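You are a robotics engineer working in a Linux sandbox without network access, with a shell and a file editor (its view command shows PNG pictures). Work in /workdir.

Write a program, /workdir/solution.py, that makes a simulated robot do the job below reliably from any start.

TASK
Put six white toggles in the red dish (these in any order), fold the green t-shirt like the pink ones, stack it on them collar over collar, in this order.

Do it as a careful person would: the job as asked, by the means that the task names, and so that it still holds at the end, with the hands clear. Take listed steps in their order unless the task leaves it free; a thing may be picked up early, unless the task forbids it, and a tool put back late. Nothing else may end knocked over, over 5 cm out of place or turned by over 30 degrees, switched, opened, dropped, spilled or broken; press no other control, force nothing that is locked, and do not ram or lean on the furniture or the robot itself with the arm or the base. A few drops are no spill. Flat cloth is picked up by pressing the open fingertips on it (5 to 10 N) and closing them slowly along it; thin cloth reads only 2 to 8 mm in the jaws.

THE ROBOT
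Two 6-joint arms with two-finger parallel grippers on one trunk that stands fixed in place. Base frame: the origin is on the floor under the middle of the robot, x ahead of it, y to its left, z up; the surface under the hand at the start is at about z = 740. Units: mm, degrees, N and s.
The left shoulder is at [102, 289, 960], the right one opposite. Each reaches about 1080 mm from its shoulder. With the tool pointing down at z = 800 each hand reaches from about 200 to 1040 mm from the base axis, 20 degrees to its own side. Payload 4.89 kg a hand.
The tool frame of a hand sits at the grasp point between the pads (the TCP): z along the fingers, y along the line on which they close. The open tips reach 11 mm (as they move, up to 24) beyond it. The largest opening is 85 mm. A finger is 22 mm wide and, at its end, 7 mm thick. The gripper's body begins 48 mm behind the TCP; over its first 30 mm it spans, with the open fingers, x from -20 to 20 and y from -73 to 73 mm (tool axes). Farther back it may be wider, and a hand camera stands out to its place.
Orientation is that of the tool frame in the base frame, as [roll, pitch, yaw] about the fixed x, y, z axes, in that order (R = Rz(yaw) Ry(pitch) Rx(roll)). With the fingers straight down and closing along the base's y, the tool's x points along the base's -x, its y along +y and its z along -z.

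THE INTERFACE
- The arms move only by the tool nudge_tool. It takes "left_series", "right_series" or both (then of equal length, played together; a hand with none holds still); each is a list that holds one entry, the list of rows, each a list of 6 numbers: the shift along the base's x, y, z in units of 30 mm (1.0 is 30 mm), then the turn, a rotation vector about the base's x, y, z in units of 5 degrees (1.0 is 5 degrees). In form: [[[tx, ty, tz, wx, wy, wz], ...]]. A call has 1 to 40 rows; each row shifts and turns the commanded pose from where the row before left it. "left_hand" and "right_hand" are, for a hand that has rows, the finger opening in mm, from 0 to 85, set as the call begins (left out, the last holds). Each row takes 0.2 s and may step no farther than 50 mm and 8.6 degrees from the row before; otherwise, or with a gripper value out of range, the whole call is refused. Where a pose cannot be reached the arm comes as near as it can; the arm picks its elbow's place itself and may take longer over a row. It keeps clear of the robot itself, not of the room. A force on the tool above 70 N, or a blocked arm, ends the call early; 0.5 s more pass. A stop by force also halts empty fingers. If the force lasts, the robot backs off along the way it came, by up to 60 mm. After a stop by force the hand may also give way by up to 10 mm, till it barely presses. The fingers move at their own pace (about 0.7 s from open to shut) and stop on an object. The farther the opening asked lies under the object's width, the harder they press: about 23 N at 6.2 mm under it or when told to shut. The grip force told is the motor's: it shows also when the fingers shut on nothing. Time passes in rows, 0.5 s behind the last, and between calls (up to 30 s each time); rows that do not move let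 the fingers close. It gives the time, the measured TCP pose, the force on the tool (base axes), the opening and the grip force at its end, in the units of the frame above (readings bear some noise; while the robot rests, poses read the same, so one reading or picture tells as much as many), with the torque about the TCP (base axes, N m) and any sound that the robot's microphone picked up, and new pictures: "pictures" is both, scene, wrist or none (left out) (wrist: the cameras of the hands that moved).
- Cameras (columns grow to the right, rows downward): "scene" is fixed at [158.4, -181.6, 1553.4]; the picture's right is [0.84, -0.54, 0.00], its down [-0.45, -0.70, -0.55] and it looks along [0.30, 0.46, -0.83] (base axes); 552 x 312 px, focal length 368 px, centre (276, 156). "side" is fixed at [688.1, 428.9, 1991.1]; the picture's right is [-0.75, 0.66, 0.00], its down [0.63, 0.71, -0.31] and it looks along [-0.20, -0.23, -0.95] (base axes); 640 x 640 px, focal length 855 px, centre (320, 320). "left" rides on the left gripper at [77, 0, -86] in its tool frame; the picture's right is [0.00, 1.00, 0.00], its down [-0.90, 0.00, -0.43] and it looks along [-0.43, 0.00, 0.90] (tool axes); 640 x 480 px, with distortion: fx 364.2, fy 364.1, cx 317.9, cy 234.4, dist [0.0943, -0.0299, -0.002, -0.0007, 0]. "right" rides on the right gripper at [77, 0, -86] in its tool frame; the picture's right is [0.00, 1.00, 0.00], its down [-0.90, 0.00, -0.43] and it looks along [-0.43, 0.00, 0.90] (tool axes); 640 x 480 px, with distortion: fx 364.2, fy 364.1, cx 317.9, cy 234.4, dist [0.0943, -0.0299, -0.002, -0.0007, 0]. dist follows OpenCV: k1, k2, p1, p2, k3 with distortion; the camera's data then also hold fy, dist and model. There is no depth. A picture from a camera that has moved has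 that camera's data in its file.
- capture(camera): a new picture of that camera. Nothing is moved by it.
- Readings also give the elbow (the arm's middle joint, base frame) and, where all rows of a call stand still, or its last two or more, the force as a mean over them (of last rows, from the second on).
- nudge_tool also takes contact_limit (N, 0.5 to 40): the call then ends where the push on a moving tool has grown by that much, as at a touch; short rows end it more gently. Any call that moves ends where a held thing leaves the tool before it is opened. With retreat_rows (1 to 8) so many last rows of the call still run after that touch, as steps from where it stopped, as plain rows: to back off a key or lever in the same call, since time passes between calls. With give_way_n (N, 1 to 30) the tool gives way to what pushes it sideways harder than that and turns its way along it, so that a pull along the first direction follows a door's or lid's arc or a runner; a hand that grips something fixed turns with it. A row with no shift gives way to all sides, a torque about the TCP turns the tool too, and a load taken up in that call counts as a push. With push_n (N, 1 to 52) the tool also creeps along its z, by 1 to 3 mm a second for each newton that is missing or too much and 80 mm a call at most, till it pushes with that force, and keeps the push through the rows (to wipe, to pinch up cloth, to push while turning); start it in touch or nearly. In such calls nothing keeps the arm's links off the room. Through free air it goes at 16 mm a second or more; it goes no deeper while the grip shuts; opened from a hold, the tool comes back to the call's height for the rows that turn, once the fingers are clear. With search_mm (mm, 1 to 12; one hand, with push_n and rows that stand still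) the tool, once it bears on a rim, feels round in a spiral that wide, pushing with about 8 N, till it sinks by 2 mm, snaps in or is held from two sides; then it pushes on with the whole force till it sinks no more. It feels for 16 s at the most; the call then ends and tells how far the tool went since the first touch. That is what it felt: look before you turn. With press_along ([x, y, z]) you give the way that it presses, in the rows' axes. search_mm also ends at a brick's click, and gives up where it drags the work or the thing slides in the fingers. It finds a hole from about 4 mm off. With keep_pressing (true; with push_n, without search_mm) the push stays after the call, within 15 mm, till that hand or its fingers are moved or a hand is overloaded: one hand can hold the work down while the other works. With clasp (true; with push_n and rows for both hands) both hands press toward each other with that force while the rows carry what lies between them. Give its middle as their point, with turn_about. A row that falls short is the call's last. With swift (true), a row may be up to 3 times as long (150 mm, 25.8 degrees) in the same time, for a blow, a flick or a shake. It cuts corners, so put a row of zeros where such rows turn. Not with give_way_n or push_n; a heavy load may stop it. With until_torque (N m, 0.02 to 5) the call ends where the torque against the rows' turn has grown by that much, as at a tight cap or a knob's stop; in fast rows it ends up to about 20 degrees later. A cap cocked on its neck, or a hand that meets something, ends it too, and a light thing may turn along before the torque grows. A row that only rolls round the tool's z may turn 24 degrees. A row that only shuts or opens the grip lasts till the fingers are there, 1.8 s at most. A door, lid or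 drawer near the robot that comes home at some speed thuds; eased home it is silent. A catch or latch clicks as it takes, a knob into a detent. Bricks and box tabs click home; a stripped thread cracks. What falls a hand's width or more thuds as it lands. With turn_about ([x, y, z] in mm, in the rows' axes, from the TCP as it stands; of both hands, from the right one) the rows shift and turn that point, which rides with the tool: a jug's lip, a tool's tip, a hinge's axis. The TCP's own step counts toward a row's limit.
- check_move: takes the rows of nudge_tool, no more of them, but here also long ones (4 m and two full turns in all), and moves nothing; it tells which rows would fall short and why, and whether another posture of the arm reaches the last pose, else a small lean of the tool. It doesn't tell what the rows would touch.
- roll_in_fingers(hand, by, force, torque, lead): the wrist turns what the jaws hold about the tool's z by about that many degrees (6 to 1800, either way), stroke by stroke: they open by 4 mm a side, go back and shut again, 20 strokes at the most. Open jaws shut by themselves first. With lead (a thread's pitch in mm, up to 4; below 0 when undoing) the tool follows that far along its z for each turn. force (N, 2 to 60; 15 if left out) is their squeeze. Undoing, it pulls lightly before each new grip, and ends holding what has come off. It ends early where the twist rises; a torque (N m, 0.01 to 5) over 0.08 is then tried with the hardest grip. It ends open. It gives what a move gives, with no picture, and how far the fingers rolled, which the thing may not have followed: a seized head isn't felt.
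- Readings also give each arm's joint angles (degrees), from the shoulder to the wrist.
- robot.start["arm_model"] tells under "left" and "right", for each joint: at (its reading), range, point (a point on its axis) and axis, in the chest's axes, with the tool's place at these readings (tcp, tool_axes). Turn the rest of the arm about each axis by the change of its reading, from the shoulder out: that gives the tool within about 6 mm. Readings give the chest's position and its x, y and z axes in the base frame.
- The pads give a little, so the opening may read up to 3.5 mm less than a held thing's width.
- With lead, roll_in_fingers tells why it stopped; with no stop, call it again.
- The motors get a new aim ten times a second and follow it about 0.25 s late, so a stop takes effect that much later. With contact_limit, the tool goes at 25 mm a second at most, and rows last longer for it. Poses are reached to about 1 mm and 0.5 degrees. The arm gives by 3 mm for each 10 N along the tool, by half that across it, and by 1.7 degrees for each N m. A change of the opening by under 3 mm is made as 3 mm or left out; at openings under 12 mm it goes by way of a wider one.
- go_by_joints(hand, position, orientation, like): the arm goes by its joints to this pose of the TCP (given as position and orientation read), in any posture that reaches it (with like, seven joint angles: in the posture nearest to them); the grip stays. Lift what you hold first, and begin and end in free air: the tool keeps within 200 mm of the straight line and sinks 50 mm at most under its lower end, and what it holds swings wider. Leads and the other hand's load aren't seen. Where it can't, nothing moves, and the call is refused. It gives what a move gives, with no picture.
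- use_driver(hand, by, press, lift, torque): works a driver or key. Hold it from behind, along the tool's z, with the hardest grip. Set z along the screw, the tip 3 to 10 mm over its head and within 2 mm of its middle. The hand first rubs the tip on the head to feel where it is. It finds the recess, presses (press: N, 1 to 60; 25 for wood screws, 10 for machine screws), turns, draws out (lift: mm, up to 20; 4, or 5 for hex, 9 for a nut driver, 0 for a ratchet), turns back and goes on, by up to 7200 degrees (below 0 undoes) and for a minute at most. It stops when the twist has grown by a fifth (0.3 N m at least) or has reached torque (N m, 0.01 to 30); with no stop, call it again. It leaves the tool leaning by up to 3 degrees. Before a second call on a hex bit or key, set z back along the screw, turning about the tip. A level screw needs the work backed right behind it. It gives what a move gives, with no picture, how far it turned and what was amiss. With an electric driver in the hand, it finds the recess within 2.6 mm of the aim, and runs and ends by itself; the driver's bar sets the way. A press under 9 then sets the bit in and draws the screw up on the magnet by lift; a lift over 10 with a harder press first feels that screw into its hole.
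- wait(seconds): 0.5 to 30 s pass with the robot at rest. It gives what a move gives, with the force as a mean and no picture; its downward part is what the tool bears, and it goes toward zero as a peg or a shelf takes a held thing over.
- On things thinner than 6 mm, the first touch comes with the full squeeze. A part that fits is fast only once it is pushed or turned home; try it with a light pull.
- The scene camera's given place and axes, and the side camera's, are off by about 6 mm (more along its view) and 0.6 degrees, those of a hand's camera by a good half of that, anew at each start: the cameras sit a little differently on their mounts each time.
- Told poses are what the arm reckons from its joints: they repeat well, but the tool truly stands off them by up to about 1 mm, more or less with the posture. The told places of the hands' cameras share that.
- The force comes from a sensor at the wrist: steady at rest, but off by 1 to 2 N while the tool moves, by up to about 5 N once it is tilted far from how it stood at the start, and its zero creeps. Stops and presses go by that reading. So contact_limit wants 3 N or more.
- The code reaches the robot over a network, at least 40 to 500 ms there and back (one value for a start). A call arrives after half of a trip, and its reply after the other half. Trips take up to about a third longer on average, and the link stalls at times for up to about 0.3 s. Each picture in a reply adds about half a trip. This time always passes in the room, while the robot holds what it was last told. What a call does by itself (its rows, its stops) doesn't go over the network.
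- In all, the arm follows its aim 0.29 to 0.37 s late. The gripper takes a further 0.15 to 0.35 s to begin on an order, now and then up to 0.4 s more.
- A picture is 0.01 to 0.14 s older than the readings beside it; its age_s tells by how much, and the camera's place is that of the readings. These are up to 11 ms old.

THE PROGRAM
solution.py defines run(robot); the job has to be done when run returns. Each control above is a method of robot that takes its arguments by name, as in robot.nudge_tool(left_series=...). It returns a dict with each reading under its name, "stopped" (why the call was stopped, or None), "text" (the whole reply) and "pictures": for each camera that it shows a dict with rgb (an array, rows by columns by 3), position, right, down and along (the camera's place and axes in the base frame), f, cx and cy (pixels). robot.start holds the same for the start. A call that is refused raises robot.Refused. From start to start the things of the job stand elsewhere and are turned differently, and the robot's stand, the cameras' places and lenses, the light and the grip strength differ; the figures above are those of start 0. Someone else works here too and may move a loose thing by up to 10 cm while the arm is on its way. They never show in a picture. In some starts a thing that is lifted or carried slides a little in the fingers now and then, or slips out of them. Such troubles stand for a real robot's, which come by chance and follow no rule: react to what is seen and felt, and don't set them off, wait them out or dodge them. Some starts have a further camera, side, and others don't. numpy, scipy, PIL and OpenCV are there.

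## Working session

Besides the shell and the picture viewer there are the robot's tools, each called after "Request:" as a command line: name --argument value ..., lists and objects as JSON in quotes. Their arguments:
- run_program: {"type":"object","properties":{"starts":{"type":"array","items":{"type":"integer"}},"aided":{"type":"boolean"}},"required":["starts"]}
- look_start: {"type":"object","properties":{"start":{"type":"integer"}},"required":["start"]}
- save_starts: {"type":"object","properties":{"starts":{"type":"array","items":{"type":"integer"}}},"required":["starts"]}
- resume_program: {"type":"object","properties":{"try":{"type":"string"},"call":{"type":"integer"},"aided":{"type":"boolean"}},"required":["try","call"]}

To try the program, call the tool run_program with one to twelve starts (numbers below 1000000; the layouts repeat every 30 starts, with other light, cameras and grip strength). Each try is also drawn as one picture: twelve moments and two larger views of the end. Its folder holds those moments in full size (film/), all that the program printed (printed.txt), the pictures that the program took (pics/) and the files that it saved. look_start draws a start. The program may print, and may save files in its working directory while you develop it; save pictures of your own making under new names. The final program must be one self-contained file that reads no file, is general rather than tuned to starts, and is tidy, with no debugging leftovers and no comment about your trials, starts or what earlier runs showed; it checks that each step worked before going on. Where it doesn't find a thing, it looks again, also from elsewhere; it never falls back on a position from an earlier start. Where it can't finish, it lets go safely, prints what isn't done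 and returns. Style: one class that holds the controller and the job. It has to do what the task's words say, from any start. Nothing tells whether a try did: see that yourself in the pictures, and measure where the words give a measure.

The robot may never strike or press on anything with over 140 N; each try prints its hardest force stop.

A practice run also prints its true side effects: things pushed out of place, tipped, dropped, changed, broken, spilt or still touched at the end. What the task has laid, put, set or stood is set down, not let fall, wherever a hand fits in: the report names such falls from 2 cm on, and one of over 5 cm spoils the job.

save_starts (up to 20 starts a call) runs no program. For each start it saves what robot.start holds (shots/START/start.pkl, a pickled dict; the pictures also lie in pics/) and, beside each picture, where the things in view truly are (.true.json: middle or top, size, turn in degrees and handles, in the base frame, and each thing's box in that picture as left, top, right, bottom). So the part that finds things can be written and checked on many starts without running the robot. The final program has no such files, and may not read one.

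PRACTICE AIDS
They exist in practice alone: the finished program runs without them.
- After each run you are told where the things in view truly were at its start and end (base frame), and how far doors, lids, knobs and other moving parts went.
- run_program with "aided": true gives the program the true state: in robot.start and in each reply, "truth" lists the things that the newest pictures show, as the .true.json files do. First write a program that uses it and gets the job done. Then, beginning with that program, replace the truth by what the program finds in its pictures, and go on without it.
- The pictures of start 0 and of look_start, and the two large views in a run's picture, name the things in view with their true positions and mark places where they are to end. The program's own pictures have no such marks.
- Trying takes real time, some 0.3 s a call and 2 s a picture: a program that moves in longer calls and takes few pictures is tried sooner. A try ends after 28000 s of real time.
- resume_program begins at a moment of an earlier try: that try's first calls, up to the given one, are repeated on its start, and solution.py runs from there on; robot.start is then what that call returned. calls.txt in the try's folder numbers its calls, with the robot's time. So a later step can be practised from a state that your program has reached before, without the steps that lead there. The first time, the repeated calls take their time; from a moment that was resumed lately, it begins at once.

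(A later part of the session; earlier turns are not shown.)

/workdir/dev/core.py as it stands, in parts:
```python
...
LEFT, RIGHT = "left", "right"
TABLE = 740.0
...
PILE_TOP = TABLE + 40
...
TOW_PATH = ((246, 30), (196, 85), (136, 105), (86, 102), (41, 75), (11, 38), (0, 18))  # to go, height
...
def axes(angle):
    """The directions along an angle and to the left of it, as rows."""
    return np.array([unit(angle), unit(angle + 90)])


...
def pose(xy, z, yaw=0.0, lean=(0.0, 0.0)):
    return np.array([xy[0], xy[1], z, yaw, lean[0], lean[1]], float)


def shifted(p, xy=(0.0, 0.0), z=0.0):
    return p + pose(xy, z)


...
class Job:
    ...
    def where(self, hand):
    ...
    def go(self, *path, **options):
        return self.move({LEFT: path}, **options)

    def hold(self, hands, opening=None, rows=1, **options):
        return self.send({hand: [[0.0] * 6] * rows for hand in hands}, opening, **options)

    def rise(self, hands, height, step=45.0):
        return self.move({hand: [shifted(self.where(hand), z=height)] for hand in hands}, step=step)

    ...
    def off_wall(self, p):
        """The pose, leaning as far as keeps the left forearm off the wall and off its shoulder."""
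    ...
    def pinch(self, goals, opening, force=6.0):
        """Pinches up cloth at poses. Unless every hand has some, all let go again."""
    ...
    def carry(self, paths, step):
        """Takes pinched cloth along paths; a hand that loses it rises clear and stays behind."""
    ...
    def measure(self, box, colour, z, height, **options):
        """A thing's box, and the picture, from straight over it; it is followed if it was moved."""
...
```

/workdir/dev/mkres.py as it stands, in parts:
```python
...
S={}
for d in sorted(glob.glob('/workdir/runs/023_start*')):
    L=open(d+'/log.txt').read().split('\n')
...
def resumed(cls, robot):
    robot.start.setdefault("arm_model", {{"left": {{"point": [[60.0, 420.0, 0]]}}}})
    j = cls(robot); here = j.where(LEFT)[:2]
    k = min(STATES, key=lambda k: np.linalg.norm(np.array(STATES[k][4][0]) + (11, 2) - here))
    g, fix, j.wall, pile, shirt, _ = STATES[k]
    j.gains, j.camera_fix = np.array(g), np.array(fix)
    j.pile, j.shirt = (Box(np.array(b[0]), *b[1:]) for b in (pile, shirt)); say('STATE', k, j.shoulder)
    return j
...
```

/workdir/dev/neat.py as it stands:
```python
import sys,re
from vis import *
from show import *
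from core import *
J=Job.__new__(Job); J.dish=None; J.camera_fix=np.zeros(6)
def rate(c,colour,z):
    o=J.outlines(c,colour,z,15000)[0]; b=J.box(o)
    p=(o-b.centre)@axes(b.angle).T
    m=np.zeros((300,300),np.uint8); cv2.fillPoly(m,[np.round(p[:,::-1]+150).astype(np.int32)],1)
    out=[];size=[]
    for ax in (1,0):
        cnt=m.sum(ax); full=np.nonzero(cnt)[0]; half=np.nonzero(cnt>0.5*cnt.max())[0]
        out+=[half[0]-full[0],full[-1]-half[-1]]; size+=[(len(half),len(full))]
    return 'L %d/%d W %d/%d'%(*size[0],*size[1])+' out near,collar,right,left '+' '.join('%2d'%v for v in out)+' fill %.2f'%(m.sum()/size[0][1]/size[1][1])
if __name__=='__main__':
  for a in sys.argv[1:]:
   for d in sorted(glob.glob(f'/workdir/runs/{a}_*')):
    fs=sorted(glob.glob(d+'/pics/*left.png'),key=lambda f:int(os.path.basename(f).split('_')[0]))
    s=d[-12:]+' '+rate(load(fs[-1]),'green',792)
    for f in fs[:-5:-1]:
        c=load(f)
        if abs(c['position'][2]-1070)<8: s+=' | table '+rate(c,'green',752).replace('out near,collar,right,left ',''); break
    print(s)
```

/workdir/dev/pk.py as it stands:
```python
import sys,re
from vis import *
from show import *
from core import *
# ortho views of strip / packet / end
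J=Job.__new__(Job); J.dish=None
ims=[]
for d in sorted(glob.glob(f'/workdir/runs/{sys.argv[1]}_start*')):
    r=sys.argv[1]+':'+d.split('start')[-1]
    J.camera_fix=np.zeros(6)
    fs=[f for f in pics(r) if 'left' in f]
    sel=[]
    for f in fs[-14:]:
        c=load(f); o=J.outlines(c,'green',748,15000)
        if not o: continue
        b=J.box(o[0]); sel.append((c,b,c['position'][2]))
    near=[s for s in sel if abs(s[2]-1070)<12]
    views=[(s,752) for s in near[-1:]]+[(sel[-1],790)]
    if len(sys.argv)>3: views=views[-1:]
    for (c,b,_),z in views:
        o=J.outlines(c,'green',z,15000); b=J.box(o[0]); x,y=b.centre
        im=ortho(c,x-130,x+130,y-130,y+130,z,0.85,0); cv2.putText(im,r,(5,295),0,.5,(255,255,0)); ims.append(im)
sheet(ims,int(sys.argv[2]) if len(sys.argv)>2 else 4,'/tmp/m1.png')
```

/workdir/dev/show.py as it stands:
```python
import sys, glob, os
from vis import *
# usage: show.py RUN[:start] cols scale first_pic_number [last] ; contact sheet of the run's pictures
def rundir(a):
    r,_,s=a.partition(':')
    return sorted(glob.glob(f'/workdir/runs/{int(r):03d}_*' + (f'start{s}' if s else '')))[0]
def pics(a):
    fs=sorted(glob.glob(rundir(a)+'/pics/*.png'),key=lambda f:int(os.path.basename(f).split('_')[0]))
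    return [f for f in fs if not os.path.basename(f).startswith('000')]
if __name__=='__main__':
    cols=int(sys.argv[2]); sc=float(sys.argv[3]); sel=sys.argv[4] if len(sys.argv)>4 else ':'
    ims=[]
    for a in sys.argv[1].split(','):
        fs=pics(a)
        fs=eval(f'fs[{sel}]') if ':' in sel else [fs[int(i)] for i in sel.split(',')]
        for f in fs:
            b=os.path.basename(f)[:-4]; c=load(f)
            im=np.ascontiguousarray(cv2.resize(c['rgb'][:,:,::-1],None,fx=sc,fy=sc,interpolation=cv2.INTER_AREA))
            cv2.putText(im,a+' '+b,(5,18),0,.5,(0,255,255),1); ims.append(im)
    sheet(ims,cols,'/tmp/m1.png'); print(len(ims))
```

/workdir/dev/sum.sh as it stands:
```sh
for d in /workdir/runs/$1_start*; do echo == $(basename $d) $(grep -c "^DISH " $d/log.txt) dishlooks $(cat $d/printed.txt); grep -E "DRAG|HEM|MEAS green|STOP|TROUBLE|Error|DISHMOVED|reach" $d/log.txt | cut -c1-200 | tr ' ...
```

Request:
run_program --starts '[150,154,155,159,162,163,164,166]'

```text
start 150: the program ran to its end; ended at 369 s after 162 calls; force stops 0; side effects: none; picture: runs/033_start150/film.png
truly, at the start (base frame, mm): white toggle middle [515.0, 110.0, 752.0], turned -160.0 degrees; red dish middle [621.0, 434.0, 757.0], turned -89.0 degrees; white toggle middle [445.0, 40.0, 752.0], turned -50.0 degrees; white toggle middle [309.0, 50.0, 752.0], turned -131.0 degrees; white toggle middle [301.0, 175.0, 752.0], turned -87.0 degrees; white toggle middle [464.0, 182.0, 752.0], turned -108.0 degrees; white toggle middle [385.0, 115.0, 752.0], turned -10.0 degrees; green t-shirt middle [445.0, 110.0, 742.0], its own corners (two of the hem, then the upper outer ends) [[240.0, -41.0, 742.0], [240.0, 261.0, 743.0], [546.0, 340.0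, 743.0], [546.0, -120.0, 743.0]], the middle of its top edge [625.0, 110.0, 742.0], 100% lying open; folded pink t-shirt middle [353.0, 443.0, 770.0], turned -82.0 degrees; folded pink t-shirt middle [348.0, 439.0, 750.0], turned -84.0 degrees; brown mailer left lid wing middle [530.0, -290.0, 741.0], turned to 0.0 degrees (shut 90.0, open 0.0); brown mailer left back ear middle [442.0, -280.0, 741.0], turned to 0.0 degrees (shut 90.0, open 0.0)
truly, at the end (base frame, mm): white toggle middle [645.0, 476.0, 753.0], turned -85.0 degrees; red dish middle [621.0, 434.0, 757.0], turned -89.0 degrees; white toggle middle [647.0, 388.0, 753.0], turned -86.0 degrees; white toggle middle [596.0, 476.0, 753.0], turned -85.0 degrees; white toggle middle [597.0, 387.0, 753.0], turned -86.0 degrees; white toggle middle [648.0, 435.0, 753.0], turned -88.0 degrees; white toggle middle [594.0, 434.0, 753.0], turned -87.0 degrees; green t-shirt middle [345.0, 451.0, 793.0], its own corners (two of the hem, then the upper outer ends) [[426.0, 484.0, 790.0], [432.0, 435.0, 792.0], [362.0, 477.0, 797.0], [371.0, 416.0, 802.0]], the middle of its top edge [433.0, 469.0, 787.0], 27% lying open; folded pink t-shirt middle [353.0, 444.0, 770.0], turned -82.0 degrees; folded pink t-shirt middle [348.0, 439.0, 750.0], turned -84.0 degrees; brown mailer left back ear middle [442.0, -280.0, 741.0], turned to 0.0 degrees (shut 90.0, open 0.0); brown mailer back wall middle [443.0, -390.0, 741.0], turned to -0.0 degrees (shut 90.0, open 0.0); brown mailer middle [355.0, -390.0, 741.0], turned -90.0 degrees; brown mailer left outer wall middle [355.0, -270.0, 741.0], turned to -0.0 degrees (shut 90.0, open 0.0); brown mailer left wall top middle [355.0, -235.0, 741.0], turned to 0.0 degrees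 (shut 90.0, open 0.0); brown mailer left lid wing middle [530.0, -290.0, 741.0], turned to 0.0 degrees (shut 90.0, open 0.0)
truly, parts that move: brown mailer left lid wing turns from 90 (shut) to 0 (open) degrees: 0 at the start, 0 to 0 on the way, 0 at the end; brown mailer left back ear turns from 90 (shut) to 0 (open) degrees: 0 at the start, 0 to 0 on the way, 0 at the end; brown mailer lid turns from 90 (shut) to 0 (open) degrees: -0 at the start, -0 to -0 on the way, -0 at the end; brown mailer tuck flap turns from 90 (shut) to 0 (open) degrees: -0 at the start, -0 to -0 on the way, -0 at the end; brown mailer back wall turns from 90 (shut) to 0 (open) degrees: -0 at the start, -0 to -0 on the way, -0 at the end; brown mailer left outer wall turns from 90 (shut) to 0 (open) degrees: -0 at the start, -0 to -0 on the way, -0 at the end; brown mailer left wall top turns from 90 (shut) to 0 (open) degrees: 0 at the start, 0 to 0 on the way, 0 at the end; brown mailer left inner wall turns from 90 (shut) to 0 (open) degrees: 0 at the start, 0 to 0 on the way, 0 at the end

start 154: the program ran to its end; ended at 337 s after 163 calls; force stops 0; side effects: none; picture: runs/033_start154/film.png
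truly, at the start (base frame, mm): white toggle middle [304.0, 187.0, 752.0], turned -76.0 degrees; red dish middle [610.0, 442.0, 757.0], turned 20.0 degrees; white toggle middle [315.0, 50.0, 752.0], turned -125.0 degrees; white toggle middle [445.0, 40.0, 752.0], turned -50.0 degrees; white toggle middle [385.0, 115.0, 752.0], turned -10.0 degrees; white toggle middle [458.0, 183.0, 752.0], turned -97.0 degrees; white toggle middle [515.0, 110.0, 752.0], turned -160.0 degrees; green t-shirt middle [445.0, 110.0, 742.0], its own corners (two of the hem, then the upper outer ends) [[240.0, -41.0, 742.0], [240.0, 261.0, 743.0], [546.0, 340.0, 743.0], [546.0, -120.0, 743.0]], the middle of its top edge [625.0, 110.0, 742.0], 100% lying open; folded pink t-shirt middle [365.0, 433.0, 770.0], turned -82.0 degrees; folded pink t-shirt middle [361.0, 429.0, 750.0], turned -85.0 degrees; brown mailer left lid wing middle [530.0, -290.0, 741.0], turned to 0.0 degrees (shut 90.0, open 0.0); brown mailer left back ear middle [442.0, -280.0, 741.0], turned to 0.0 degrees (shut 90.0, open 0.0); brown mailer left inner wall middle [355.0, -201.0, 741.0], turned to 0.0 degrees (shut 90.0, open 0.0); brown mailer left wall top middle [355.0, -235.0, 741.0], turned to 0.0 degrees (shut 90.0, open 0.0); brown mailer left outer wall middle [355.0, -270.0, 741.0], turned to -0.0 degrees (shut 90.0, open 0.0)
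truly, at the end (base frame, mm): white toggle middle [576.0, 402.0, 753.0], turned 17.0 degrees; red dish middle [609.0, 442.0, 757.0], turned 20.0 degrees; white toggle middle [559.0, 450.0, 753.0], turned 17.0 degrees; white toggle middle [660.0, 434.0, 753.0], turned -160.0 degrees; white toggle middle [636.0, 482.0, 753.0], turned -159.0 degrees; white toggle middle [619.0, 417.0, 753.0], turned -159.0 degrees; white toggle middle [601.0, 466.0, 753.0], turned -158.0 degrees; green t-shirt middle [357.0, 439.0, 793.0], its own corners (two of the hem, then the upper outer ends) [[440.0, 488.0, 792.0], [461.0, 418.0, 791.0], [340.0, 411.0, 789.0], [386.0, 408.0, 801.0]], the middle of its top edge [441.0, 448.0, 786.0], 27% lying open; folded pink t-shirt middle [365.0, 434.0, 770.0], turned -82.0 degrees; folded pink t-shirt middle [361.0, 429.0, 750.0], turned -85.0 degrees; brown mailer left back ear middle [442.0, -280.0, 741.0], turned to 0.0 degrees (shut 90.0, open 0.0); brown mailer back wall middle [443.0, -390.0, 741.0], turned to -0.0 degrees (shut 90.0, open 0.0); brown mailer left outer wall middle [355.0, -270.0, 741.0], turned to -0.0 degrees (shut 90.0, open 0.0); brown mailer middle [355.0, -390.0, 741.0], turned -90.0 degrees; brown mailer left wall top middle [355.0, -235.0, 741.0], turned to 0.0 degrees (shut 90.0, open 0.0); brown mailer left lid wing middle [530.0, -290.0, 741.0], turned to 0.0 degrees (shut 90.0, open 0.0)
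truly, parts that move: brown mailer left lid wing turns from 90 (shut) to 0 (open) degrees: 0 at the start, 0 to 0 on the way, 0 at the end; brown mailer left back ear turns from 90 (shut) to 0 (open) degrees: 0 at the start, 0 to 0 on the way, 0 at the end; brown mailer left inner wall turns from 90 (shut) to 0 (open) degrees: 0 at the start, 0 to 0 on the way, 0 at the end; brown mailer left wall top turns from 90 (shut) to 0 (open) degrees: 0 at the start, 0 to 0 on the way, 0 at the end; brown mailer left outer wall turns from 90 (shut) to 0 (open) degrees: -0 at the start, -0 to -0 on the way, -0 at the end; brown mailer back wall turns from 90 (shut) to 0 (open) degrees: -0 at the start, -0 to -0 on the way, -0 at the end; brown mailer lid turns from 90 (shut) to 0 (open) degrees: -0 at the start, -0 to -0 on the way, -0 at the end; brown mailer left front ear turns from 90 (shut) to 0 (open) degrees: -0 at the start, -0 to -0 on the way, -0 at the end

start 155: the program ran to its end; ended at 321 s after 156 calls; force stops 0; side effects: none; picture: runs/033_start155/film.png
truly, at the start (base frame, mm): white toggle middle [535.0, 115.0, 752.0], turned -10.0 degrees; red dish middle [851.0, 336.0, 757.0], turned -162.0 degrees; white toggle middle [665.0, 110.0, 752.0], turned -160.0 degrees; white toggle middle [455.0, 180.0, 752.0], turned -70.0 degrees; white toggle middle [465.0, 50.0, 752.0], turned -125.0 degrees; white toggle middle [595.0, 40.0, 752.0], turned -50.0 degrees; white toggle middle [605.0, 185.0, 752.0], turned -105.0 degrees; green t-shirt middle [595.0, 110.0, 742.0], its own corners (two of the hem, then the upper outer ends) [[390.0, -41.0, 742.0], [390.0, 260.0, 743.0], [696.0, 340.0, 743.0], [696.0, -120.0, 743.0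]], the middle of its top edge [775.0, 110.0, 742.0], 100% lying open; brown mailer left inner wall middle [505.0, -201.0, 741.0], turned to 0.0 degrees (shut 90.0, open 0.0); folded pink t-shirt middle [508.0, 454.0, 770.0], turned -92.0 degrees; brown mailer left wall top middle [505.0, -235.0, 741.0], turned to 0.0 degrees (shut 90.0, open 0.0); brown mailer left back ear middle [592.0, -280.0, 741.0], turned to 0.0 degrees (shut 90.0, open 0.0); brown mailer left lid wing middle [680.0, -290.0, 741.0], turned to 0.0 degrees (shut 90.0, open 0.0); folded pink t-shirt middle [502.0, 447.0, 750.0], turned -95.0 degrees; brown mailer left outer wall middle [505.0, -270.0, 741.0], turned to -0.0 degrees (shut 90.0, open 0.0); brown mailer left front ear middle [418.0, -280.0, 741.0], turned to -0.0 degrees (shut 90.0, open 0.0)
truly, at the end (base frame, mm): white toggle middle [814.0, 298.0, 753.0], turned 16.0 degrees; red dish middle [850.0, 336.0, 757.0], turned -162.0 degrees; white toggle middle [801.0, 348.0, 753.0], turned 18.0 degrees; white toggle middle [898.0, 328.0, 753.0], turned 22.0 degrees; white toggle middle [885.0, 375.0, 753.0], turned 21.0 degrees; white toggle middle [857.0, 312.0, 753.0], turned 19.0 degrees; white toggle middle [844.0, 358.0, 753.0], turned 19.0 degrees; green t-shirt middle [503.0, 463.0, 793.0], its own corners (two of the hem, then the upper outer ends) [[593.0, 500.0, 790.0], [596.0, 436.0, 791.0], [519.0, 507.0, 788.0], [518.0, 425.0, 795.0]], the middle of its top edge [588.0, 456.0, 788.0], 27% lying open; folded pink t-shirt middle [508.0, 454.0, 770.0], turned -92.0 degrees; folded pink t-shirt middle [502.0, 447.0, 750.0], turned -95.0 degrees; brown mailer left front ear middle [418.0, -280.0, 741.0], turned to -0.0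 degrees (shut 90.0, open 0.0); brown mailer front wall middle [417.0, -390.0, 741.0], turned to 0.0 degrees (shut 90.0, open 0.0); brown mailer middle [505.0, -390.0, 741.0], turned -90.0 degrees; brown mailer left outer wall middle [505.0, -270.0, 741.0], turned to -0.0 degrees (shut 90.0, open 0.0); brown mailer left wall top middle [505.0, -235.0, 741.0], turned to 0.0 degrees (shut 90.0, open 0.0); brown mailer left inner wall middle [505.0, -201.0, 741.0], turned to 0.0 degrees (shut 90.0, open 0.0)
truly, parts that move: brown mailer left inner wall turns from 90 (shut) to 0 (open) degrees: 0 at the start, 0 to 0 on the way, 0 at the end; brown mailer left wall top turns from 90 (shut) to 0 (open) degrees: 0 at the start, 0 to 0 on the way, 0 at the end; brown mailer left back ear turns from 90 (shut) to 0 (open) degrees: 0 at the start, 0 to 0 on the way, 0 at the end; brown mailer left lid wing turns from 90 (shut) to 0 (open) degrees: 0 at the start, 0 to 0 on the way, 0 at the end; brown mailer left outer wall turns from 90 (shut) to 0 (open) degrees: -0 at the start, -0 to -0 on the way, -0 at the end; brown mailer left front ear turns from 90 (shut) to 0 (open) degrees: -0 at the start, -0 to -0 on the way, -0 at the end; brown mailer front wall turns from 90 (shut) to 0 (open) degrees: 0 at the start, 0 to 0 on the way, 0 at the end; brown mailer back wall turns from 90 (shut) to 0 (open) degrees: -0 at the start, -0 to -0 on the way, -0 at the end

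start 159: the program ran to its end; ended at 400 s after 166 calls; force stops 0; side effects: none; picture: runs/033_start159/film.png
truly, at the start (base frame, mm): white toggle middle [499.0, 385.0, 752.0], turned -98.0 degrees; red dish middle [780.0, 549.0, 757.0], turned 18.0 degrees; white toggle middle [354.0, 385.0, 752.0], turned -71.0 degrees; white toggle middle [496.0, 243.0, 752.0], turned -53.0 degrees; white toggle middle [435.0, 315.0, 752.0], turned -10.0 degrees; white toggle middle [565.0, 310.0, 752.0], turned -160.0 degrees; white toggle middle [364.0, 252.0, 752.0], turned -126.0 degrees; green t-shirt middle [495.0, 310.0, 742.0], its own corners (two of the hem, then the upper outer ends) [[290.0, 159.0, 742.0], [290.0, 461.0, 743.0], [596.0, 540.0, 743.0], [596.0, 80.0, 743.0]], the middle of its top edge [675.0, 310.0, 742.0], 100% lying open; brown mailer left inner wall middle [405.0, -1.0, 741.0], turned to 0.0 degrees (shut 90.0, open 0.0); brown mailer left wall top middle [405.0, -35.0, 741.0], turned to 0.0 degrees (shut 90.0, open 0.0); folded pink t-shirt middle [396.0, 640.0, 770.0], turned -84.0 degrees; brown mailer left back ear middle [492.0, -80.0, 741.0], turned to 0.0 degrees (shut 90.0, open 0.0); brown mailer left outer wall middle [405.0, -70.0, 741.0], turned to -0.0 degrees (shut 90.0, open 0.0); folded pink t-shirt middle [392.0, 635.0, 750.0], turned -86.0 degrees; brown mailer left lid wing middle [580.0, -90.0, 741.0], turned to 0.0 degrees (shut 90.0, open 0.0); brown mailer left front ear middle [318.0, -80.0, 741.0], turned to -0.0 degrees (shut 90.0, open 0.0)
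truly, at the end (base frame, mm): white toggle middle [746.0, 511.0, 753.0], turned 15.0 degrees; red dish middle [782.0, 549.0, 757.0], turned 18.0 degrees; white toggle middle [731.0, 561.0, 753.0], turned 13.0 degrees; white toggle middle [831.0, 541.0, 753.0], turned 19.0 degrees; white toggle middle [813.0, 591.0, 753.0], turned 19.0 degrees; white toggle middle [788.0, 528.0, 753.0], turned 17.0 degrees; white toggle middle [773.0, 573.0, 753.0], turned 18.0 degrees; green t-shirt middle [385.0, 638.0, 793.0], its own corners (two of the hem, then the upper outer ends) [[468.0, 676.0, 791.0], [475.0, 602.0, 790.0], [409.0, 678.0, 789.0], [404.0, 613.0, 791.0]], the middle of its top edge [478.0, 659.0, 791.0], 28% lying open; folded pink t-shirt middle [396.0, 640.0, 770.0], turned -84.0 degrees; folded pink t-shirt middle [392.0, 635.0, 750.0], turned -86.0 degrees; brown mailer right wall top middle [405.0, -345.0, 741.0], turned to 0.0 degrees (shut 90.0, open 0.0); brown mailer right outer wall middle [405.0, -310.0, 741.0], turned to -0.0 degrees (shut 90.0, open 0.0); brown mailer right inner wall middle [405.0, -379.0, 741.0], turned to 0.0 degrees (shut 90.0, open 0.0); brown mailer right back ear middle [492.0, -300.0, 741.0], turned to 0.0 degrees (shut 90.0, open 0.0); brown mailer right front ear middle [318.0, -300.0, 741.0], turned to -0.0 degrees (shut 90.0, open 0.0); red lock pack middle [455.0, -480.0, 748.0], turned -93.0 degrees
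truly, parts that move: brown mailer left inner wall turns from 90 (shut) to 0 (open) degrees: 0 at the start, 0 to 0 on the way, 0 at the end; brown mailer left wall top turns from 90 (shut) to 0 (open) degrees: 0 at the start, 0 to 0 on the way, 0 at the end; brown mailer left back ear turns from 90 (shut) to 0 (open) degrees: 0 at the start, 0 to 0 on the way, 0 at the end; brown mailer left outer wall turns from 90 (shut) to 0 (open) degrees: -0 at the start, -0 to -0 on the way, -0 at the end; brown mailer left lid wing turns from 90 (shut) to 0 (open) degrees: 0 at the start, 0 to 0 on the way, 0 at the end; brown mailer left front ear turns from 90 (shut) to 0 (open) degrees: -0 at the start, -0 to -0 on the way, -0 at the end; brown mailer back wall turns from 90 (shut) to 0 (open) degrees: -0 at the start, -0 to -0 on the way, -0 at the end; brown mailer right lid wing turns from 90 (shut) to 0 (open) degrees: 0 at the start, 0 to 0 on the way, 0 at the end

start 162: the program ran to its end; ended at 339 s after 167 calls; force stops 0; side effects: none; picture: runs/033_start162/film.png
truly, at the start (base frame, mm): white toggle middle [415.0, 441.0, 749.0], turned -66.0 degrees; red dish middle [699.0, 635.0, 757.0], turned 167.0 degrees; white toggle middle [495.0, 190.0, 752.0], turned -50.0 degrees; white toggle middle [505.0, 335.0, 752.0], turned -105.0 degrees; white toggle middle [365.0, 200.0, 752.0], turned -125.0 degrees; white toggle middle [565.0, 260.0, 752.0], turned -160.0 degrees; white toggle middle [440.0, 266.0, 752.0], turned -3.0 degrees; green t-shirt middle [495.0, 260.0, 742.0], its own corners (two of the hem, then the upper outer ends) [[290.0, 109.0, 742.0], [290.0, 411.0, 743.0], [596.0, 490.0, 743.0], [596.0, 30.0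, 743.0]], the middle of its top edge [675.0, 260.0, 742.0], 100% lying open; folded pink t-shirt middle [391.0, 604.0, 770.0], turned -86.0 degrees; folded pink t-shirt middle [387.0, 597.0, 750.0], turned -89.0 degrees; brown mailer left inner wall middle [405.0, -51.0, 741.0], turned to 0.0 degrees (shut 90.0, open 0.0); brown mailer left wall top middle [405.0, -85.0, 741.0], turned to 0.0 degrees (shut 90.0, open 0.0); brown mailer left back ear middle [492.0, -130.0, 741.0], turned to 0.0 degrees (shut 90.0, open 0.0); brown mailer left outer wall middle [405.0, -120.0, 741.0], turned to -0.0 degrees (shut 90.0, open 0.0); brown mailer left lid wing middle [580.0, -140.0, 741.0], turned to 0.0 degrees (shut 90.0, open 0.0); brown mailer left front ear middle [318.0, -130.0, 741.0], turned to -0.0 degrees (shut 90.0, open 0.0)
truly, at the end (base frame, mm): white toggle middle [651.0, 625.0, 753.0], turned -16.0 degrees; red dish middle [699.0, 635.0, 757.0], turned 167.0 degrees; white toggle middle [667.0, 672.0, 753.0], turned -18.0 degrees; white toggle middle [736.0, 600.0, 753.0], turned -10.0 degrees; white toggle middle [749.0, 651.0, 753.0], turned -12.0 degrees; white toggle middle [693.0, 611.0, 753.0], turned -13.0 degrees; white toggle middle [705.0, 658.0, 753.0], turned -13.0 degrees; green t-shirt middle [380.0, 606.0, 793.0], its own corners (two of the hem, then the upper outer ends) [[459.0, 645.0, 790.0], [467.0, 576.0, 791.0], [410.0, 640.0, 790.0], [404.0, 572.0, 795.0]], the middle of its top edge [475.0, 613.0, 787.0], 27% lying open; folded pink t-shirt middle [391.0, 604.0, 770.0], turned -86.0 degrees; folded pink t-shirt middle [387.0, 597.0, 750.0], turned -89.0 degrees; brown mailer right outer wall middle [405.0, -360.0, 741.0], turned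 to -0.0 degrees (shut 90.0, open 0.0); brown mailer right wall top middle [405.0, -395.0, 741.0], turned to 0.0 degrees (shut 90.0, open 0.0); brown mailer right back ear middle [492.0, -350.0, 741.0], turned to 0.0 degrees (shut 90.0, open 0.0); brown mailer middle [405.0, -240.0, 741.0], turned -90.0 degrees; brown mailer right inner wall middle [405.0, -429.0, 741.0], turned to 0.0 degrees (shut 90.0, open 0.0); brown mailer right front ear middle [318.0, -350.0, 741.0], turned to -0.0 degrees (shut 90.0, open 0.0)
truly, parts that move: brown mailer left inner wall turns from 90 (shut) to 0 (open) degrees: 0 at the start, 0 to 0 on the way, 0 at the end; brown mailer left wall top turns from 90 (shut) to 0 (open) degrees: 0 at the start, 0 to 0 on the way, 0 at the end; brown mailer left back ear turns from 90 (shut) to 0 (open) degrees: 0 at the start, 0 to 0 on the way, 0 at the end; brown mailer left outer wall turns from 90 (shut) to 0 (open) degrees: -0 at the start, -0 to -0 on the way, -0 at the end; brown mailer left lid wing turns from 90 (shut) to 0 (open) degrees: 0 at the start, 0 to 0 on the way, 0 at the end; brown mailer left front ear turns from 90 (shut) to 0 (open) degrees: -0 at the start, -0 to -0 on the way, -0 at the end; brown mailer right back ear turns from 90 (shut) to 0 (open) degrees: 0 at the start, 0 to 0 on the way, 0 at the end; brown mailer back wall turns from 90 (shut) to 0 (open) degrees: -0 at the start, -0 to -0 on the way, -0 at the end

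start 163: the program ran to its end; ended at 373 s after 169 calls; force stops 0; side effects: none; picture: runs/033_start163/film.png
truly, at the start (base frame, mm): white toggle middle [315.0, 200.0, 752.0], turned -125.0 degrees; red dish middle [683.0, 597.0, 757.0], turned 18.0 degrees; white toggle middle [445.0, 190.0, 752.0], turned -50.0 degrees; white toggle middle [515.0, 258.0, 752.0], turned 175.0 degrees; white toggle middle [449.0, 336.0, 752.0], turned -97.0 degrees; white toggle middle [307.0, 322.0, 752.0], turned -69.0 degrees; white toggle middle [389.0, 259.0, 752.0], turned -15.0 degrees; green t-shirt middle [445.0, 260.0, 742.0], its own corners (two of the hem, then the upper outer ends) [[240.0, 109.0, 742.0], [240.0, 411.0, 743.0], [546.0, 490.0, 743.0], [546.0, 30.0, 743.0]], the middle of its top edge [625.0, 260.0, 742.0], 100% lying open; folded pink t-shirt middle [347.0, 593.0, 770.0], turned -86.0 degrees; folded pink t-shirt middle [343.0, 586.0, 750.0], turned -89.0 degrees; brown mailer left lid wing middle [530.0, -140.0, 741.0], turned to 0.0 degrees (shut 90.0, open 0.0); brown mailer left back ear middle [442.0, -130.0, 741.0], turned to 0.0 degrees (shut 90.0, open 0.0); brown mailer left inner wall middle [355.0, -51.0, 741.0], turned to 0.0 degrees (shut 90.0, open 0.0); brown mailer left wall top middle [355.0, -85.0, 741.0], turned to 0.0 degrees (shut 90.0, open 0.0); brown mailer left outer wall middle [355.0, -120.0, 741.0], turned to -0.0 degrees (shut 90.0, open 0.0); brown mailer lid middle [529.0, -240.0, 741.0], turned to -0.0 degrees (shut 90.0, open 0.0)
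truly, at the end (base frame, mm): white toggle middle [648.0, 558.0, 753.0], turned 15.0 degrees; red dish middle [683.0, 597.0, 757.0], turned 18.0 degrees; white toggle middle [636.0, 607.0, 753.0], turned -161.0 degrees; white toggle middle [734.0, 588.0, 753.0], turned 21.0 degrees; white toggle middle [717.0, 635.0, 753.0], turned 18.0 degrees; white toggle middle [691.0, 574.0, 753.0], turned 18.0 degrees; white toggle middle [677.0, 620.0, 753.0], turned 17.0 degrees; green t-shirt middle [337.0, 595.0, 793.0], its own corners (two of the hem, then the upper outer ends) [[429.0, 624.0, 791.0], [433.0, 563.0, 791.0], [338.0, 626.0, 789.0], [366.0, 559.0, 797.0]], the middle of its top edge [425.0, 600.0, 787.0], 27% lying open; folded pink t-shirt middle [347.0, 593.0, 770.0], turned -86.0 degrees; folded pink t-shirt middle [343.0, 586.0, 750.0], turned -89.0 degrees; brown mailer right back ear middle [442.0, -350.0, 741.0], turned to 0.0 degrees (shut 90.0, open 0.0); brown mailer right outer wall middle [355.0, -360.0, 741.0], turned to -0.0 degrees (shut 90.0, open 0.0); brown mailer right wall top middle [355.0, -395.0, 741.0], turned to 0.0 degrees (shut 90.0, open 0.0); brown mailer back wall middle [443.0, -240.0, 741.0], turned to -0.0 degrees (shut 90.0, open 0.0); brown mailer middle [355.0, -240.0, 741.0], turned -90.0 degrees; brown mailer right lid wing middle [530.0, -340.0, 741.0], turned to 0.0 degrees (shut 90.0, open 0.0)
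truly, parts that move: brown mailer left lid wing turns from 90 (shut) to 0 (open) degrees: 0 at the start, 0 to 0 on the way, 0 at the end; brown mailer left back ear turns from 90 (shut) to 0 (open) degrees: 0 at the start, 0 to 0 on the way, 0 at the end; brown mailer left inner wall turns from 90 (shut) to 0 (open) degrees: 0 at the start, 0 to 0 on the way, 0 at the end; brown mailer left wall top turns from 90 (shut) to 0 (open) degrees: 0 at the start, 0 to 0 on the way, 0 at the end; brown mailer left outer wall turns from 90 (shut) to 0 (open) degrees: -0 at the start, -0 to -0 on the way, -0 at the end; brown mailer lid turns from 90 (shut) to 0 (open) degrees: -0 at the start, -0 to -0 on the way, -0 at the end; brown mailer right back ear turns from 90 (shut) to 0 (open) degrees: 0 at the start, 0 to 0 on the way, 0 at the end; brown mailer right outer wall turns from 90 (shut) to 0 (open) degrees: -0 at the start, -0 to -0 on the way, -0 at the end

start 164: the program ran to its end; ended at 322 s after 159 calls; force stops 0; side effects: none; picture: runs/033_start164/film.png
truly, at the start (base frame, mm): white toggle middle [598.0, 183.0, 752.0], turned -106.0 degrees; red dish middle [744.0, 500.0, 757.0], turned -180.0 degrees; white toggle middle [574.0, -74.0, 749.0], turned -158.0 degrees; white toggle middle [455.0, 180.0, 752.0], turned -70.0 degrees; white toggle middle [591.0, 37.0, 752.0], turned -48.0 degrees; white toggle middle [665.0, 110.0, 752.0], turned -160.0 degrees; white toggle middle [541.0, 111.0, 752.0], turned -4.0 degrees; green t-shirt middle [595.0, 110.0, 742.0], its own corners (two of the hem, then the upper outer ends) [[390.0, -41.0, 742.0], [390.0, 260.0, 743.0], [696.0, 340.0, 743.0], [696.0, -120.0,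 743.0]], the middle of its top edge [775.0, 110.0, 742.0], 100% lying open; folded pink t-shirt middle [507.0, 444.0, 770.0], turned -84.0 degrees; folded pink t-shirt middle [503.0, 439.0, 750.0], turned -87.0 degrees; brown mailer left inner wall middle [505.0, -201.0, 741.0], turned to 0.0 degrees (shut 90.0, open 0.0); brown mailer left wall top middle [505.0, -235.0, 741.0], turned to 0.0 degrees (shut 90.0, open 0.0); brown mailer left outer wall middle [505.0, -270.0, 741.0], turned to -0.0 degrees (shut 90.0, open 0.0); brown mailer left back ear middle [592.0, -280.0, 741.0], turned to 0.0 degrees (shut 90.0, open 0.0); brown mailer left front ear middle [418.0, -280.0, 741.0], turned to -0.0 degrees (shut 90.0, open 0.0); brown mailer left lid wing middle [680.0, -290.0, 741.0], turned to 0.0 degrees (shut 90.0, open 0.0)
truly, at the end (base frame, mm): white toggle middle [701.0, 475.0, 753.0], turned -5.0 degrees; red dish middle [744.0, 500.0, 757.0], turned -180.0 degrees; white toggle middle [704.0, 531.0, 753.0], turned -4.0 degrees; white toggle middle [787.0, 478.0, 753.0], turned 2.0 degrees; white toggle middle [785.0, 530.0, 753.0], turned 0.0 degrees; white toggle middle [745.0, 477.0, 753.0], turned 0.0 degrees; white toggle middle [744.0, 530.0, 753.0], turned 0.0 degrees; green t-shirt middle [498.0, 456.0, 792.0], its own corners (two of the hem, then the upper outer ends) [[579.0, 500.0, 790.0], [587.0, 427.0, 790.0], [525.0, 502.0, 790.0], [526.0, 418.0, 794.0]], the middle of its top edge [594.0, 467.0, 788.0], 27% lying open; folded pink t-shirt middle [507.0, 444.0, 770.0], turned -84.0 degrees; folded pink t-shirt middle [503.0, 439.0, 750.0], turned -87.0 degrees; brown mailer left front ear middle [418.0, -280.0, 741.0], turned to -0.0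 degrees (shut 90.0, open 0.0); brown mailer front wall middle [417.0, -390.0, 741.0], turned to 0.0 degrees (shut 90.0, open 0.0); brown mailer left outer wall middle [505.0, -270.0, 741.0], turned to -0.0 degrees (shut 90.0, open 0.0); brown mailer middle [505.0, -390.0, 741.0], turned -90.0 degrees; brown mailer left wall top middle [505.0, -235.0, 741.0], turned to 0.0 degrees (shut 90.0, open 0.0); brown mailer left inner wall middle [505.0, -201.0, 741.0], turned to 0.0 degrees (shut 90.0, open 0.0)
truly, parts that move: brown mailer left inner wall turns from 90 (shut) to 0 (open) degrees: 0 at the start, 0 to 0 on the way, 0 at the end; brown mailer left wall top turns from 90 (shut) to 0 (open) degrees: 0 at the start, 0 to 0 on the way, 0 at the end; brown mailer left outer wall turns from 90 (shut) to 0 (open) degrees: -0 at the start, -0 to -0 on the way, -0 at the end; brown mailer left back ear turns from 90 (shut) to 0 (open) degrees: 0 at the start, 0 to 0 on the way, 0 at the end; brown mailer left front ear turns from 90 (shut) to 0 (open) degrees: -0 at the start, -0 to -0 on the way, -0 at the end; brown mailer left lid wing turns from 90 (shut) to 0 (open) degrees: 0 at the start, 0 to 0 on the way, 0 at the end; brown mailer front wall turns from 90 (shut) to 0 (open) degrees: 0 at the start, 0 to 0 on the way, 0 at the end; brown mailer back wall turns from 90 (shut) to 0 (open) degrees: -0 at the start, -0 to -0 on the way, -0 at the end

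start 166: the program ran to its end; ended at 288 s after 156 calls; force stops 0; side effects: none; picture: runs/033_start166/film.png
truly, at the start (base frame, mm): white toggle middle [515.0, 50.0, 752.0], turned -125.0 degrees; red dish middle [867.0, 429.0, 757.0], turned -135.0 degrees; white toggle middle [655.0, 185.0, 752.0], turned -105.0 degrees; white toggle middle [505.0, 187.0, 752.0], turned -71.0 degrees; white toggle middle [585.0, 115.0, 752.0], turned -10.0 degrees; white toggle middle [715.0, 110.0, 752.0], turned -160.0 degrees; white toggle middle [641.0, 36.0, 752.0], turned -58.0 degrees; green t-shirt middle [645.0, 110.0, 742.0], its own corners (two of the hem, then the upper outer ends) [[440.0, -41.0, 742.0], [440.0, 260.0, 743.0], [746.0, 340.0, 743.0], [746.0, -120.0, 743.0]], the middle of its top edge [825.0, 110.0, 742.0], 100% lying open; brown mailer left inner wall middle [555.0, -201.0, 741.0], turned to 0.0 degrees (shut 90.0, open 0.0); brown mailer left wall top middle [555.0, -235.0, 741.0], turned to 0.0 degrees (shut 90.0, open 0.0); brown mailer left back ear middle [642.0, -280.0, 741.0], turned to 0.0 degrees (shut 90.0, open 0.0); brown mailer left outer wall middle [555.0, -270.0, 741.0], turned to -0.0 degrees (shut 90.0, open 0.0); brown mailer left lid wing middle [730.0, -290.0, 741.0], turned to 0.0 degrees (shut 90.0, open 0.0); folded pink t-shirt middle [541.0, 444.0, 770.0], turned -93.0 degrees; brown mailer left front ear middle [468.0, -280.0, 741.0], turned to -0.0 degrees (shut 90.0, open 0.0); folded pink t-shirt middle [535.0, 437.0, 750.0], turned -96.0 degrees
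truly, at the end (base frame, mm): white toggle middle [816.0, 415.0, 753.0], turned -136.0 degrees; red dish middle [867.0, 429.0, 757.0], turned -135.0 degrees; white toggle middle [917.0, 442.0, 753.0], turned -135.0 degrees; white toggle middle [877.0, 477.0, 753.0], turned -132.0 degrees; white toggle middle [854.0, 378.0, 753.0], turned -133.0 degrees; white toggle middle [886.0, 410.0, 753.0], turned -134.0 degrees; white toggle middle [849.0, 448.0, 753.0], turned -134.0 degrees; green t-shirt middle [530.0, 450.0, 793.0], its own corners (two of the hem, then the upper outer ends) [[621.0, 469.0, 790.0], [614.0, 423.0, 790.0], [556.0, 496.0, 789.0], [537.0, 407.0, 797.0]], the middle of its top edge [623.0, 446.0, 788.0], 26% lying open; folded pink t-shirt middle [540.0, 440.0, 770.0], turned -93.0 degrees; folded pink t-shirt middle [534.0, 433.0, 750.0], turned -96.0 degrees; brown mailer left front ear middle [468.0, -280.0, 741.0], turned to -0.0 degrees (shut 90.0, open 0.0); brown mailer front wall middle [467.0, -390.0, 741.0], turned to 0.0 degrees (shut 90.0, open 0.0); brown mailer middle [555.0, -390.0, 741.0], turned -90.0 degrees; brown mailer left outer wall middle [555.0, -270.0, 741.0], turned to -0.0 degrees (shut 90.0, open 0.0); brown mailer left wall top middle [555.0, -235.0, 741.0], turned to 0.0 degrees (shut 90.0, open 0.0); brown mailer right front ear middle [468.0, -500.0, 741.0], turned to -0.0 degrees (shut 90.0, open 0.0)
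truly, parts that move: brown mailer left inner wall turns from 90 (shut) to 0 (open) degrees: 0 at the start, 0 to 0 on the way, 0 at the end; brown mailer left wall top turns from 90 (shut) to 0 (open) degrees: 0 at the start, 0 to 0 on the way, 0 at the end; brown mailer left back ear turns from 90 (shut) to 0 (open) degrees: 0 at the start, 0 to 0 on the way, 0 at the end; brown mailer left outer wall turns from 90 (shut) to 0 (open) degrees: -0 at the start, -0 to -0 on the way, -0 at the end; brown mailer left lid wing turns from 90 (shut) to 0 (open) degrees: 0 at the start, 0 to 0 on the way, 0 at the end; brown mailer left front ear turns from 90 (shut) to 0 (open) degrees: -0 at the start, -0 to -0 on the way, -0 at the end; brown mailer front wall turns from 90 (shut) to 0 (open) degrees: 0 at the start, 0 to 0 on the way, 0 at the end; brown mailer back wall turns from 90 (shut) to 0 (open) degrees: -0 at the start, -0 to -0 on the way, -0 at the end
```

```bash
cd /workdir/dev; sh sum.sh 033; python neat.py 033;  python pk.py 033 6
```

```text
== 033_start150 7 dishlooks
DRAG [16.0, -40.0];HEM [-1.0, 4.1];MEAS green [[350.2, 449.9], 6.0, 187.1, 181.5];MEAS pink [[352.1, 442.5], 8.0, 188.8, 173.8];w 6.4 29.7 ;392x452 392x452 391x308 390x309 389x179 387x177 188x177 188x180 187x178 
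== 033_start154 7 dishlooks
DRAG [16.0, -40.0];HEM [-1.9, -4.4];MEAS green [[363.7, 438.5], 6.2, 190.5, 177.8];MEAS pink [[363.3, 430.7], 7.5, 188.9, 173.4];w 6.9 19.8 ;392x452 392x453 390x315 391x317 392x172 390x170 188x174 190x175 189x174 
== 033_start155 7 dishlooks
DRAG [0.0, -0.0];HEM [1.2, 6.0];MEAS green [[508.1, 458.9], -3.0, 187.5, 175.8];MEAS pink [[506.9, 452.4], -2.8, 189.0, 173.6];w 6.5 23.9 ;392x451 392x452 390x320 390x321 391x172 389x170 189x174 189x172 188x174 
== 033_start159 7 dishlooks
DRAG [32.3, -79.9];HEM [0.2, 7.7];MEAS green [[392.3, 637.7], 2.2, 190.3, 191.9];MEAS pink [[394.0, 640.6], 6.0, 189.4, 173.6];w 4.3 39.7 ;392x453 393x453 391x318 390x318 391x176 390x176 189x179 190x180 190x179 
== 033_start162 7 dishlooks
DRAG [23.7, -60.1];HEM [0.2, -3.6];MEAS green [[386.8, 603.7], -1.0, 197.5, 179.1];MEAS pink [[388.7, 602.8], 3.0, 189.0, 173.6];w 5.5 31.5 ;392x452 392x452 389x317 390x317 391x177 388x176 194x177 194x177 197x177 
== 033_start163 7 dishlooks
DRAG [39.1, -100.3];HEM [-4.6, -3.3];MEAS green [[341.8, 592.7], -0.5, 186.9, 177.0];MEAS pink [[346.2, 591.7], 3.0, 188.8, 173.8];w 5.6 29.5 ;392x453 392x452 391x314 391x315 391x172 389x170 185x174 186x173 187x175 
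== 033_start164 7 dishlooks
DRAG [0.0, -0.0];HEM [3.8, 2.1];MEAS green [[505.4, 451.7], 4.0, 196.4, 178.4];MEAS pink [[505.4, 443.2], 5.2, 189.6, 173.9];w 6.5 30.8 ;392x452 392x451 389x313 390x315 390x176 388x175 180x176 180x175 197x176 
== 033_start166 7 dishlooks
DRAG [0.0, -0.0];HEM [4.7, 10.1];MEAS green [[537.9, 446.3], -8.0, 189.6, 174.5];MEAS pink [[539.6, 442.4], -3.8, 187.2, 172.7];w 6.1 22.9 ;391x450 391x450 388x316 388x316 388x171 386x170 190x173 190x174 189x173 
033_start150 L 181/192 W 171/184 out near,collar,right,left  4  7  5  8 fill 0.88 | table L 183/193 W 172/183  3  7  7  4 fill 0.90
033_start154 L 186/192 W 174/180 out near,collar,right,left  3  3  1  5 fill 0.93 | table L 186/192 W 170/178  2  4  3  5 fill 0.92
033_start155 L 183/189 W 173/178 out near,collar,right,left  4  2  2  3 fill 0.94 | table L 187/191 W 171/176  2  2  1  4 fill 0.94
033_start159 L 175/191 W 182/190 out near,collar,right,left  3 13  1  7 fill 0.88 | table L 182/190 W 174/178  2  6  2  2 fill 0.93
033_start162 L 186/204 W 175/181 out near,collar,right,left  3 15  3  3 fill 0.89 | table L 189/204 W 177/181  3 12  2  2 fill 0.91
033_start163 L 179/185 W 170/173 out near,collar,right,left  2  4  2  1 fill 0.94 | table L 179/185 W 169/172  3  3  2  1 fill 0.94
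033_start164 L 184/201 W 176/180 out near,collar,right,left  4 13  1  3 fill 0.90 | table L 188/201 W 176/179  4  9  2  1 fill 0.92
033_start166 L 174/192 W 166/175 out near,collar,right,left  3 15  3  6 fill 0.88 | table L 180/194 W 168/175  2 12  4  3 fill 0.90
```

View /tmp/m1.png

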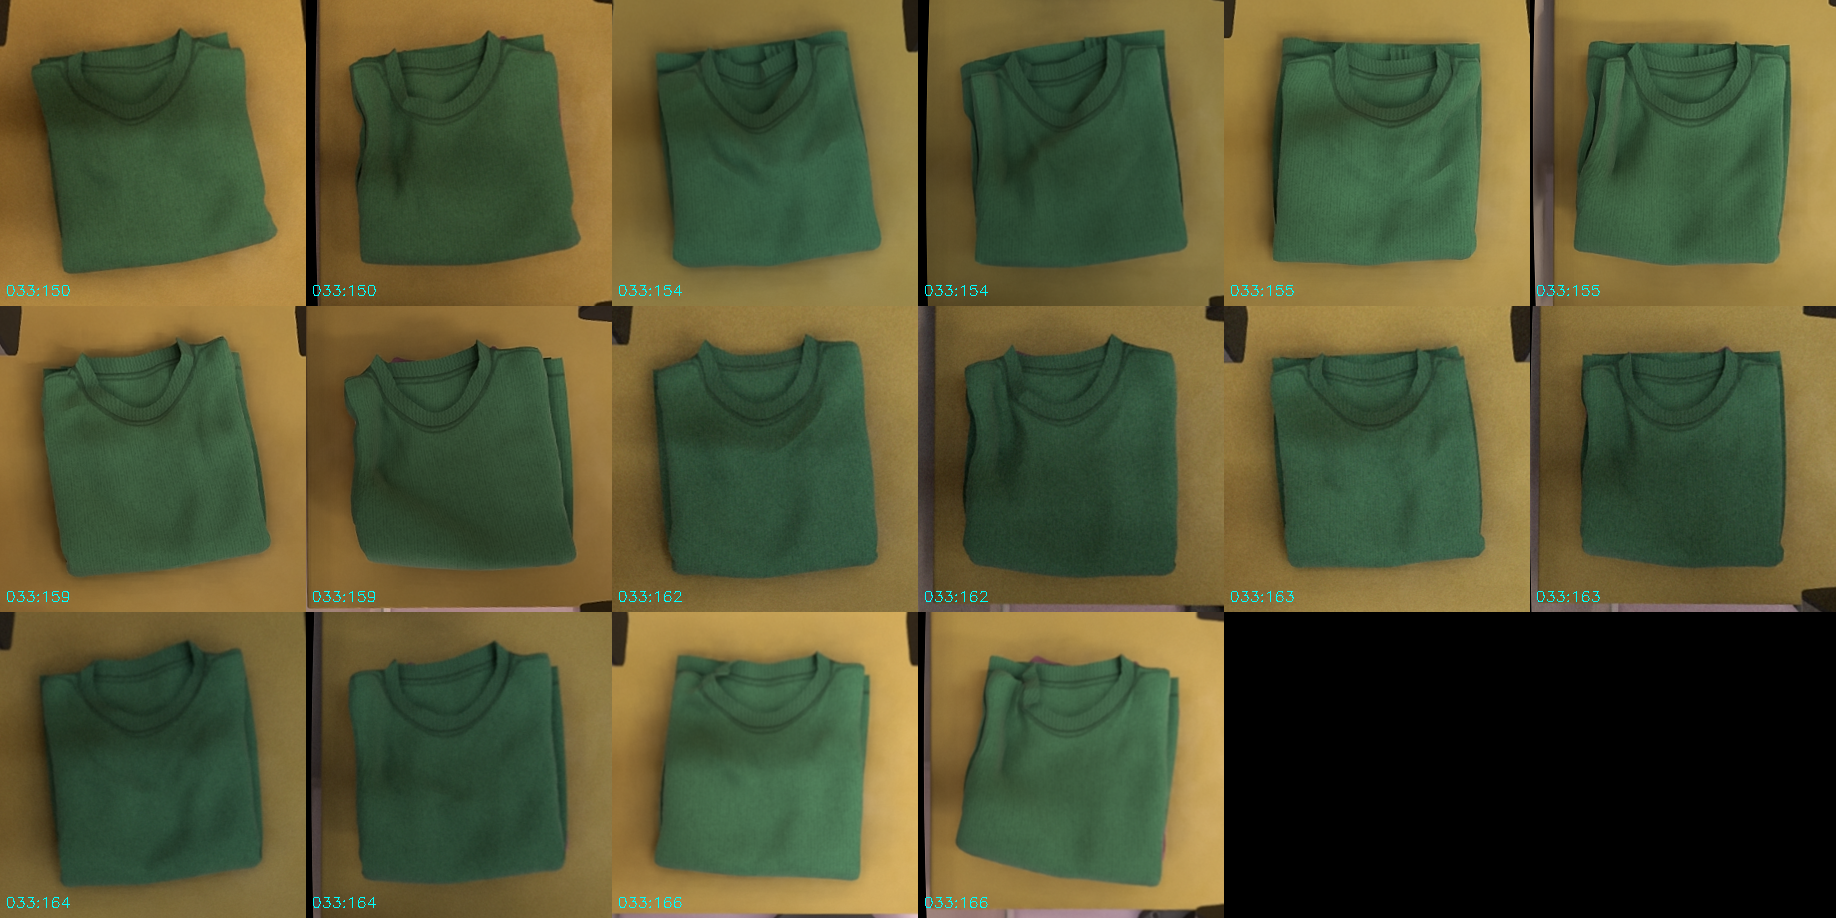

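```bash
cd /workdir/dev; sed -i 's/023_start/033_start/' mkres.py; python mkres.py; cat > r1.py <<'E'
class Watch(DevJob):
    def tow(self):
        packet, pile = self.shirt, self.pile
        up, ahead = axes(pile.angle)
        xy = packet.centre + (packet.width / 2 - BITE + OPENING / 2) * ahead + ALONG * up
        if not self.pinch({LEFT: pose(xy, TABLE + 6, packet.angle, -LEAN * ahead)}, OPENING, 8.0):
            return False
        end = pile.centre + (packet.width / 2 - LEAD) * ahead + ALONG * up
        path = [self.off_wall(pose(end - to_go * ahead, PILE_TOP + min(height, packet.width - 82), pile.angle + YAW))
                for to_go, height in TOW_PATH]
        self.carry({LEFT: path}, 14)
        self.hold([LEFT], 30)
        if SWEEP: self.go(self.off_wall(shifted(self.where(LEFT), SWEEP * ahead)), step=5)
        self.rise([LEFT], 60, step=10)
BITE, OPENING, LEAN, LEAD, ALONG, YAW, SWEEP = 40, 54, 7, 27, 18, -8, 0
def run(robot):
    j = resumed(Watch, robot)
    j.tow()
    j.measure(j.pile, "green", PILE_TOP + 10, 370)
E
python mkres.py r1.py
```

```text
{'150': 152, '154': 153, '155': 147, '159': 157, '162': 157, '163': 160, '164': 149, '166': 146}
```

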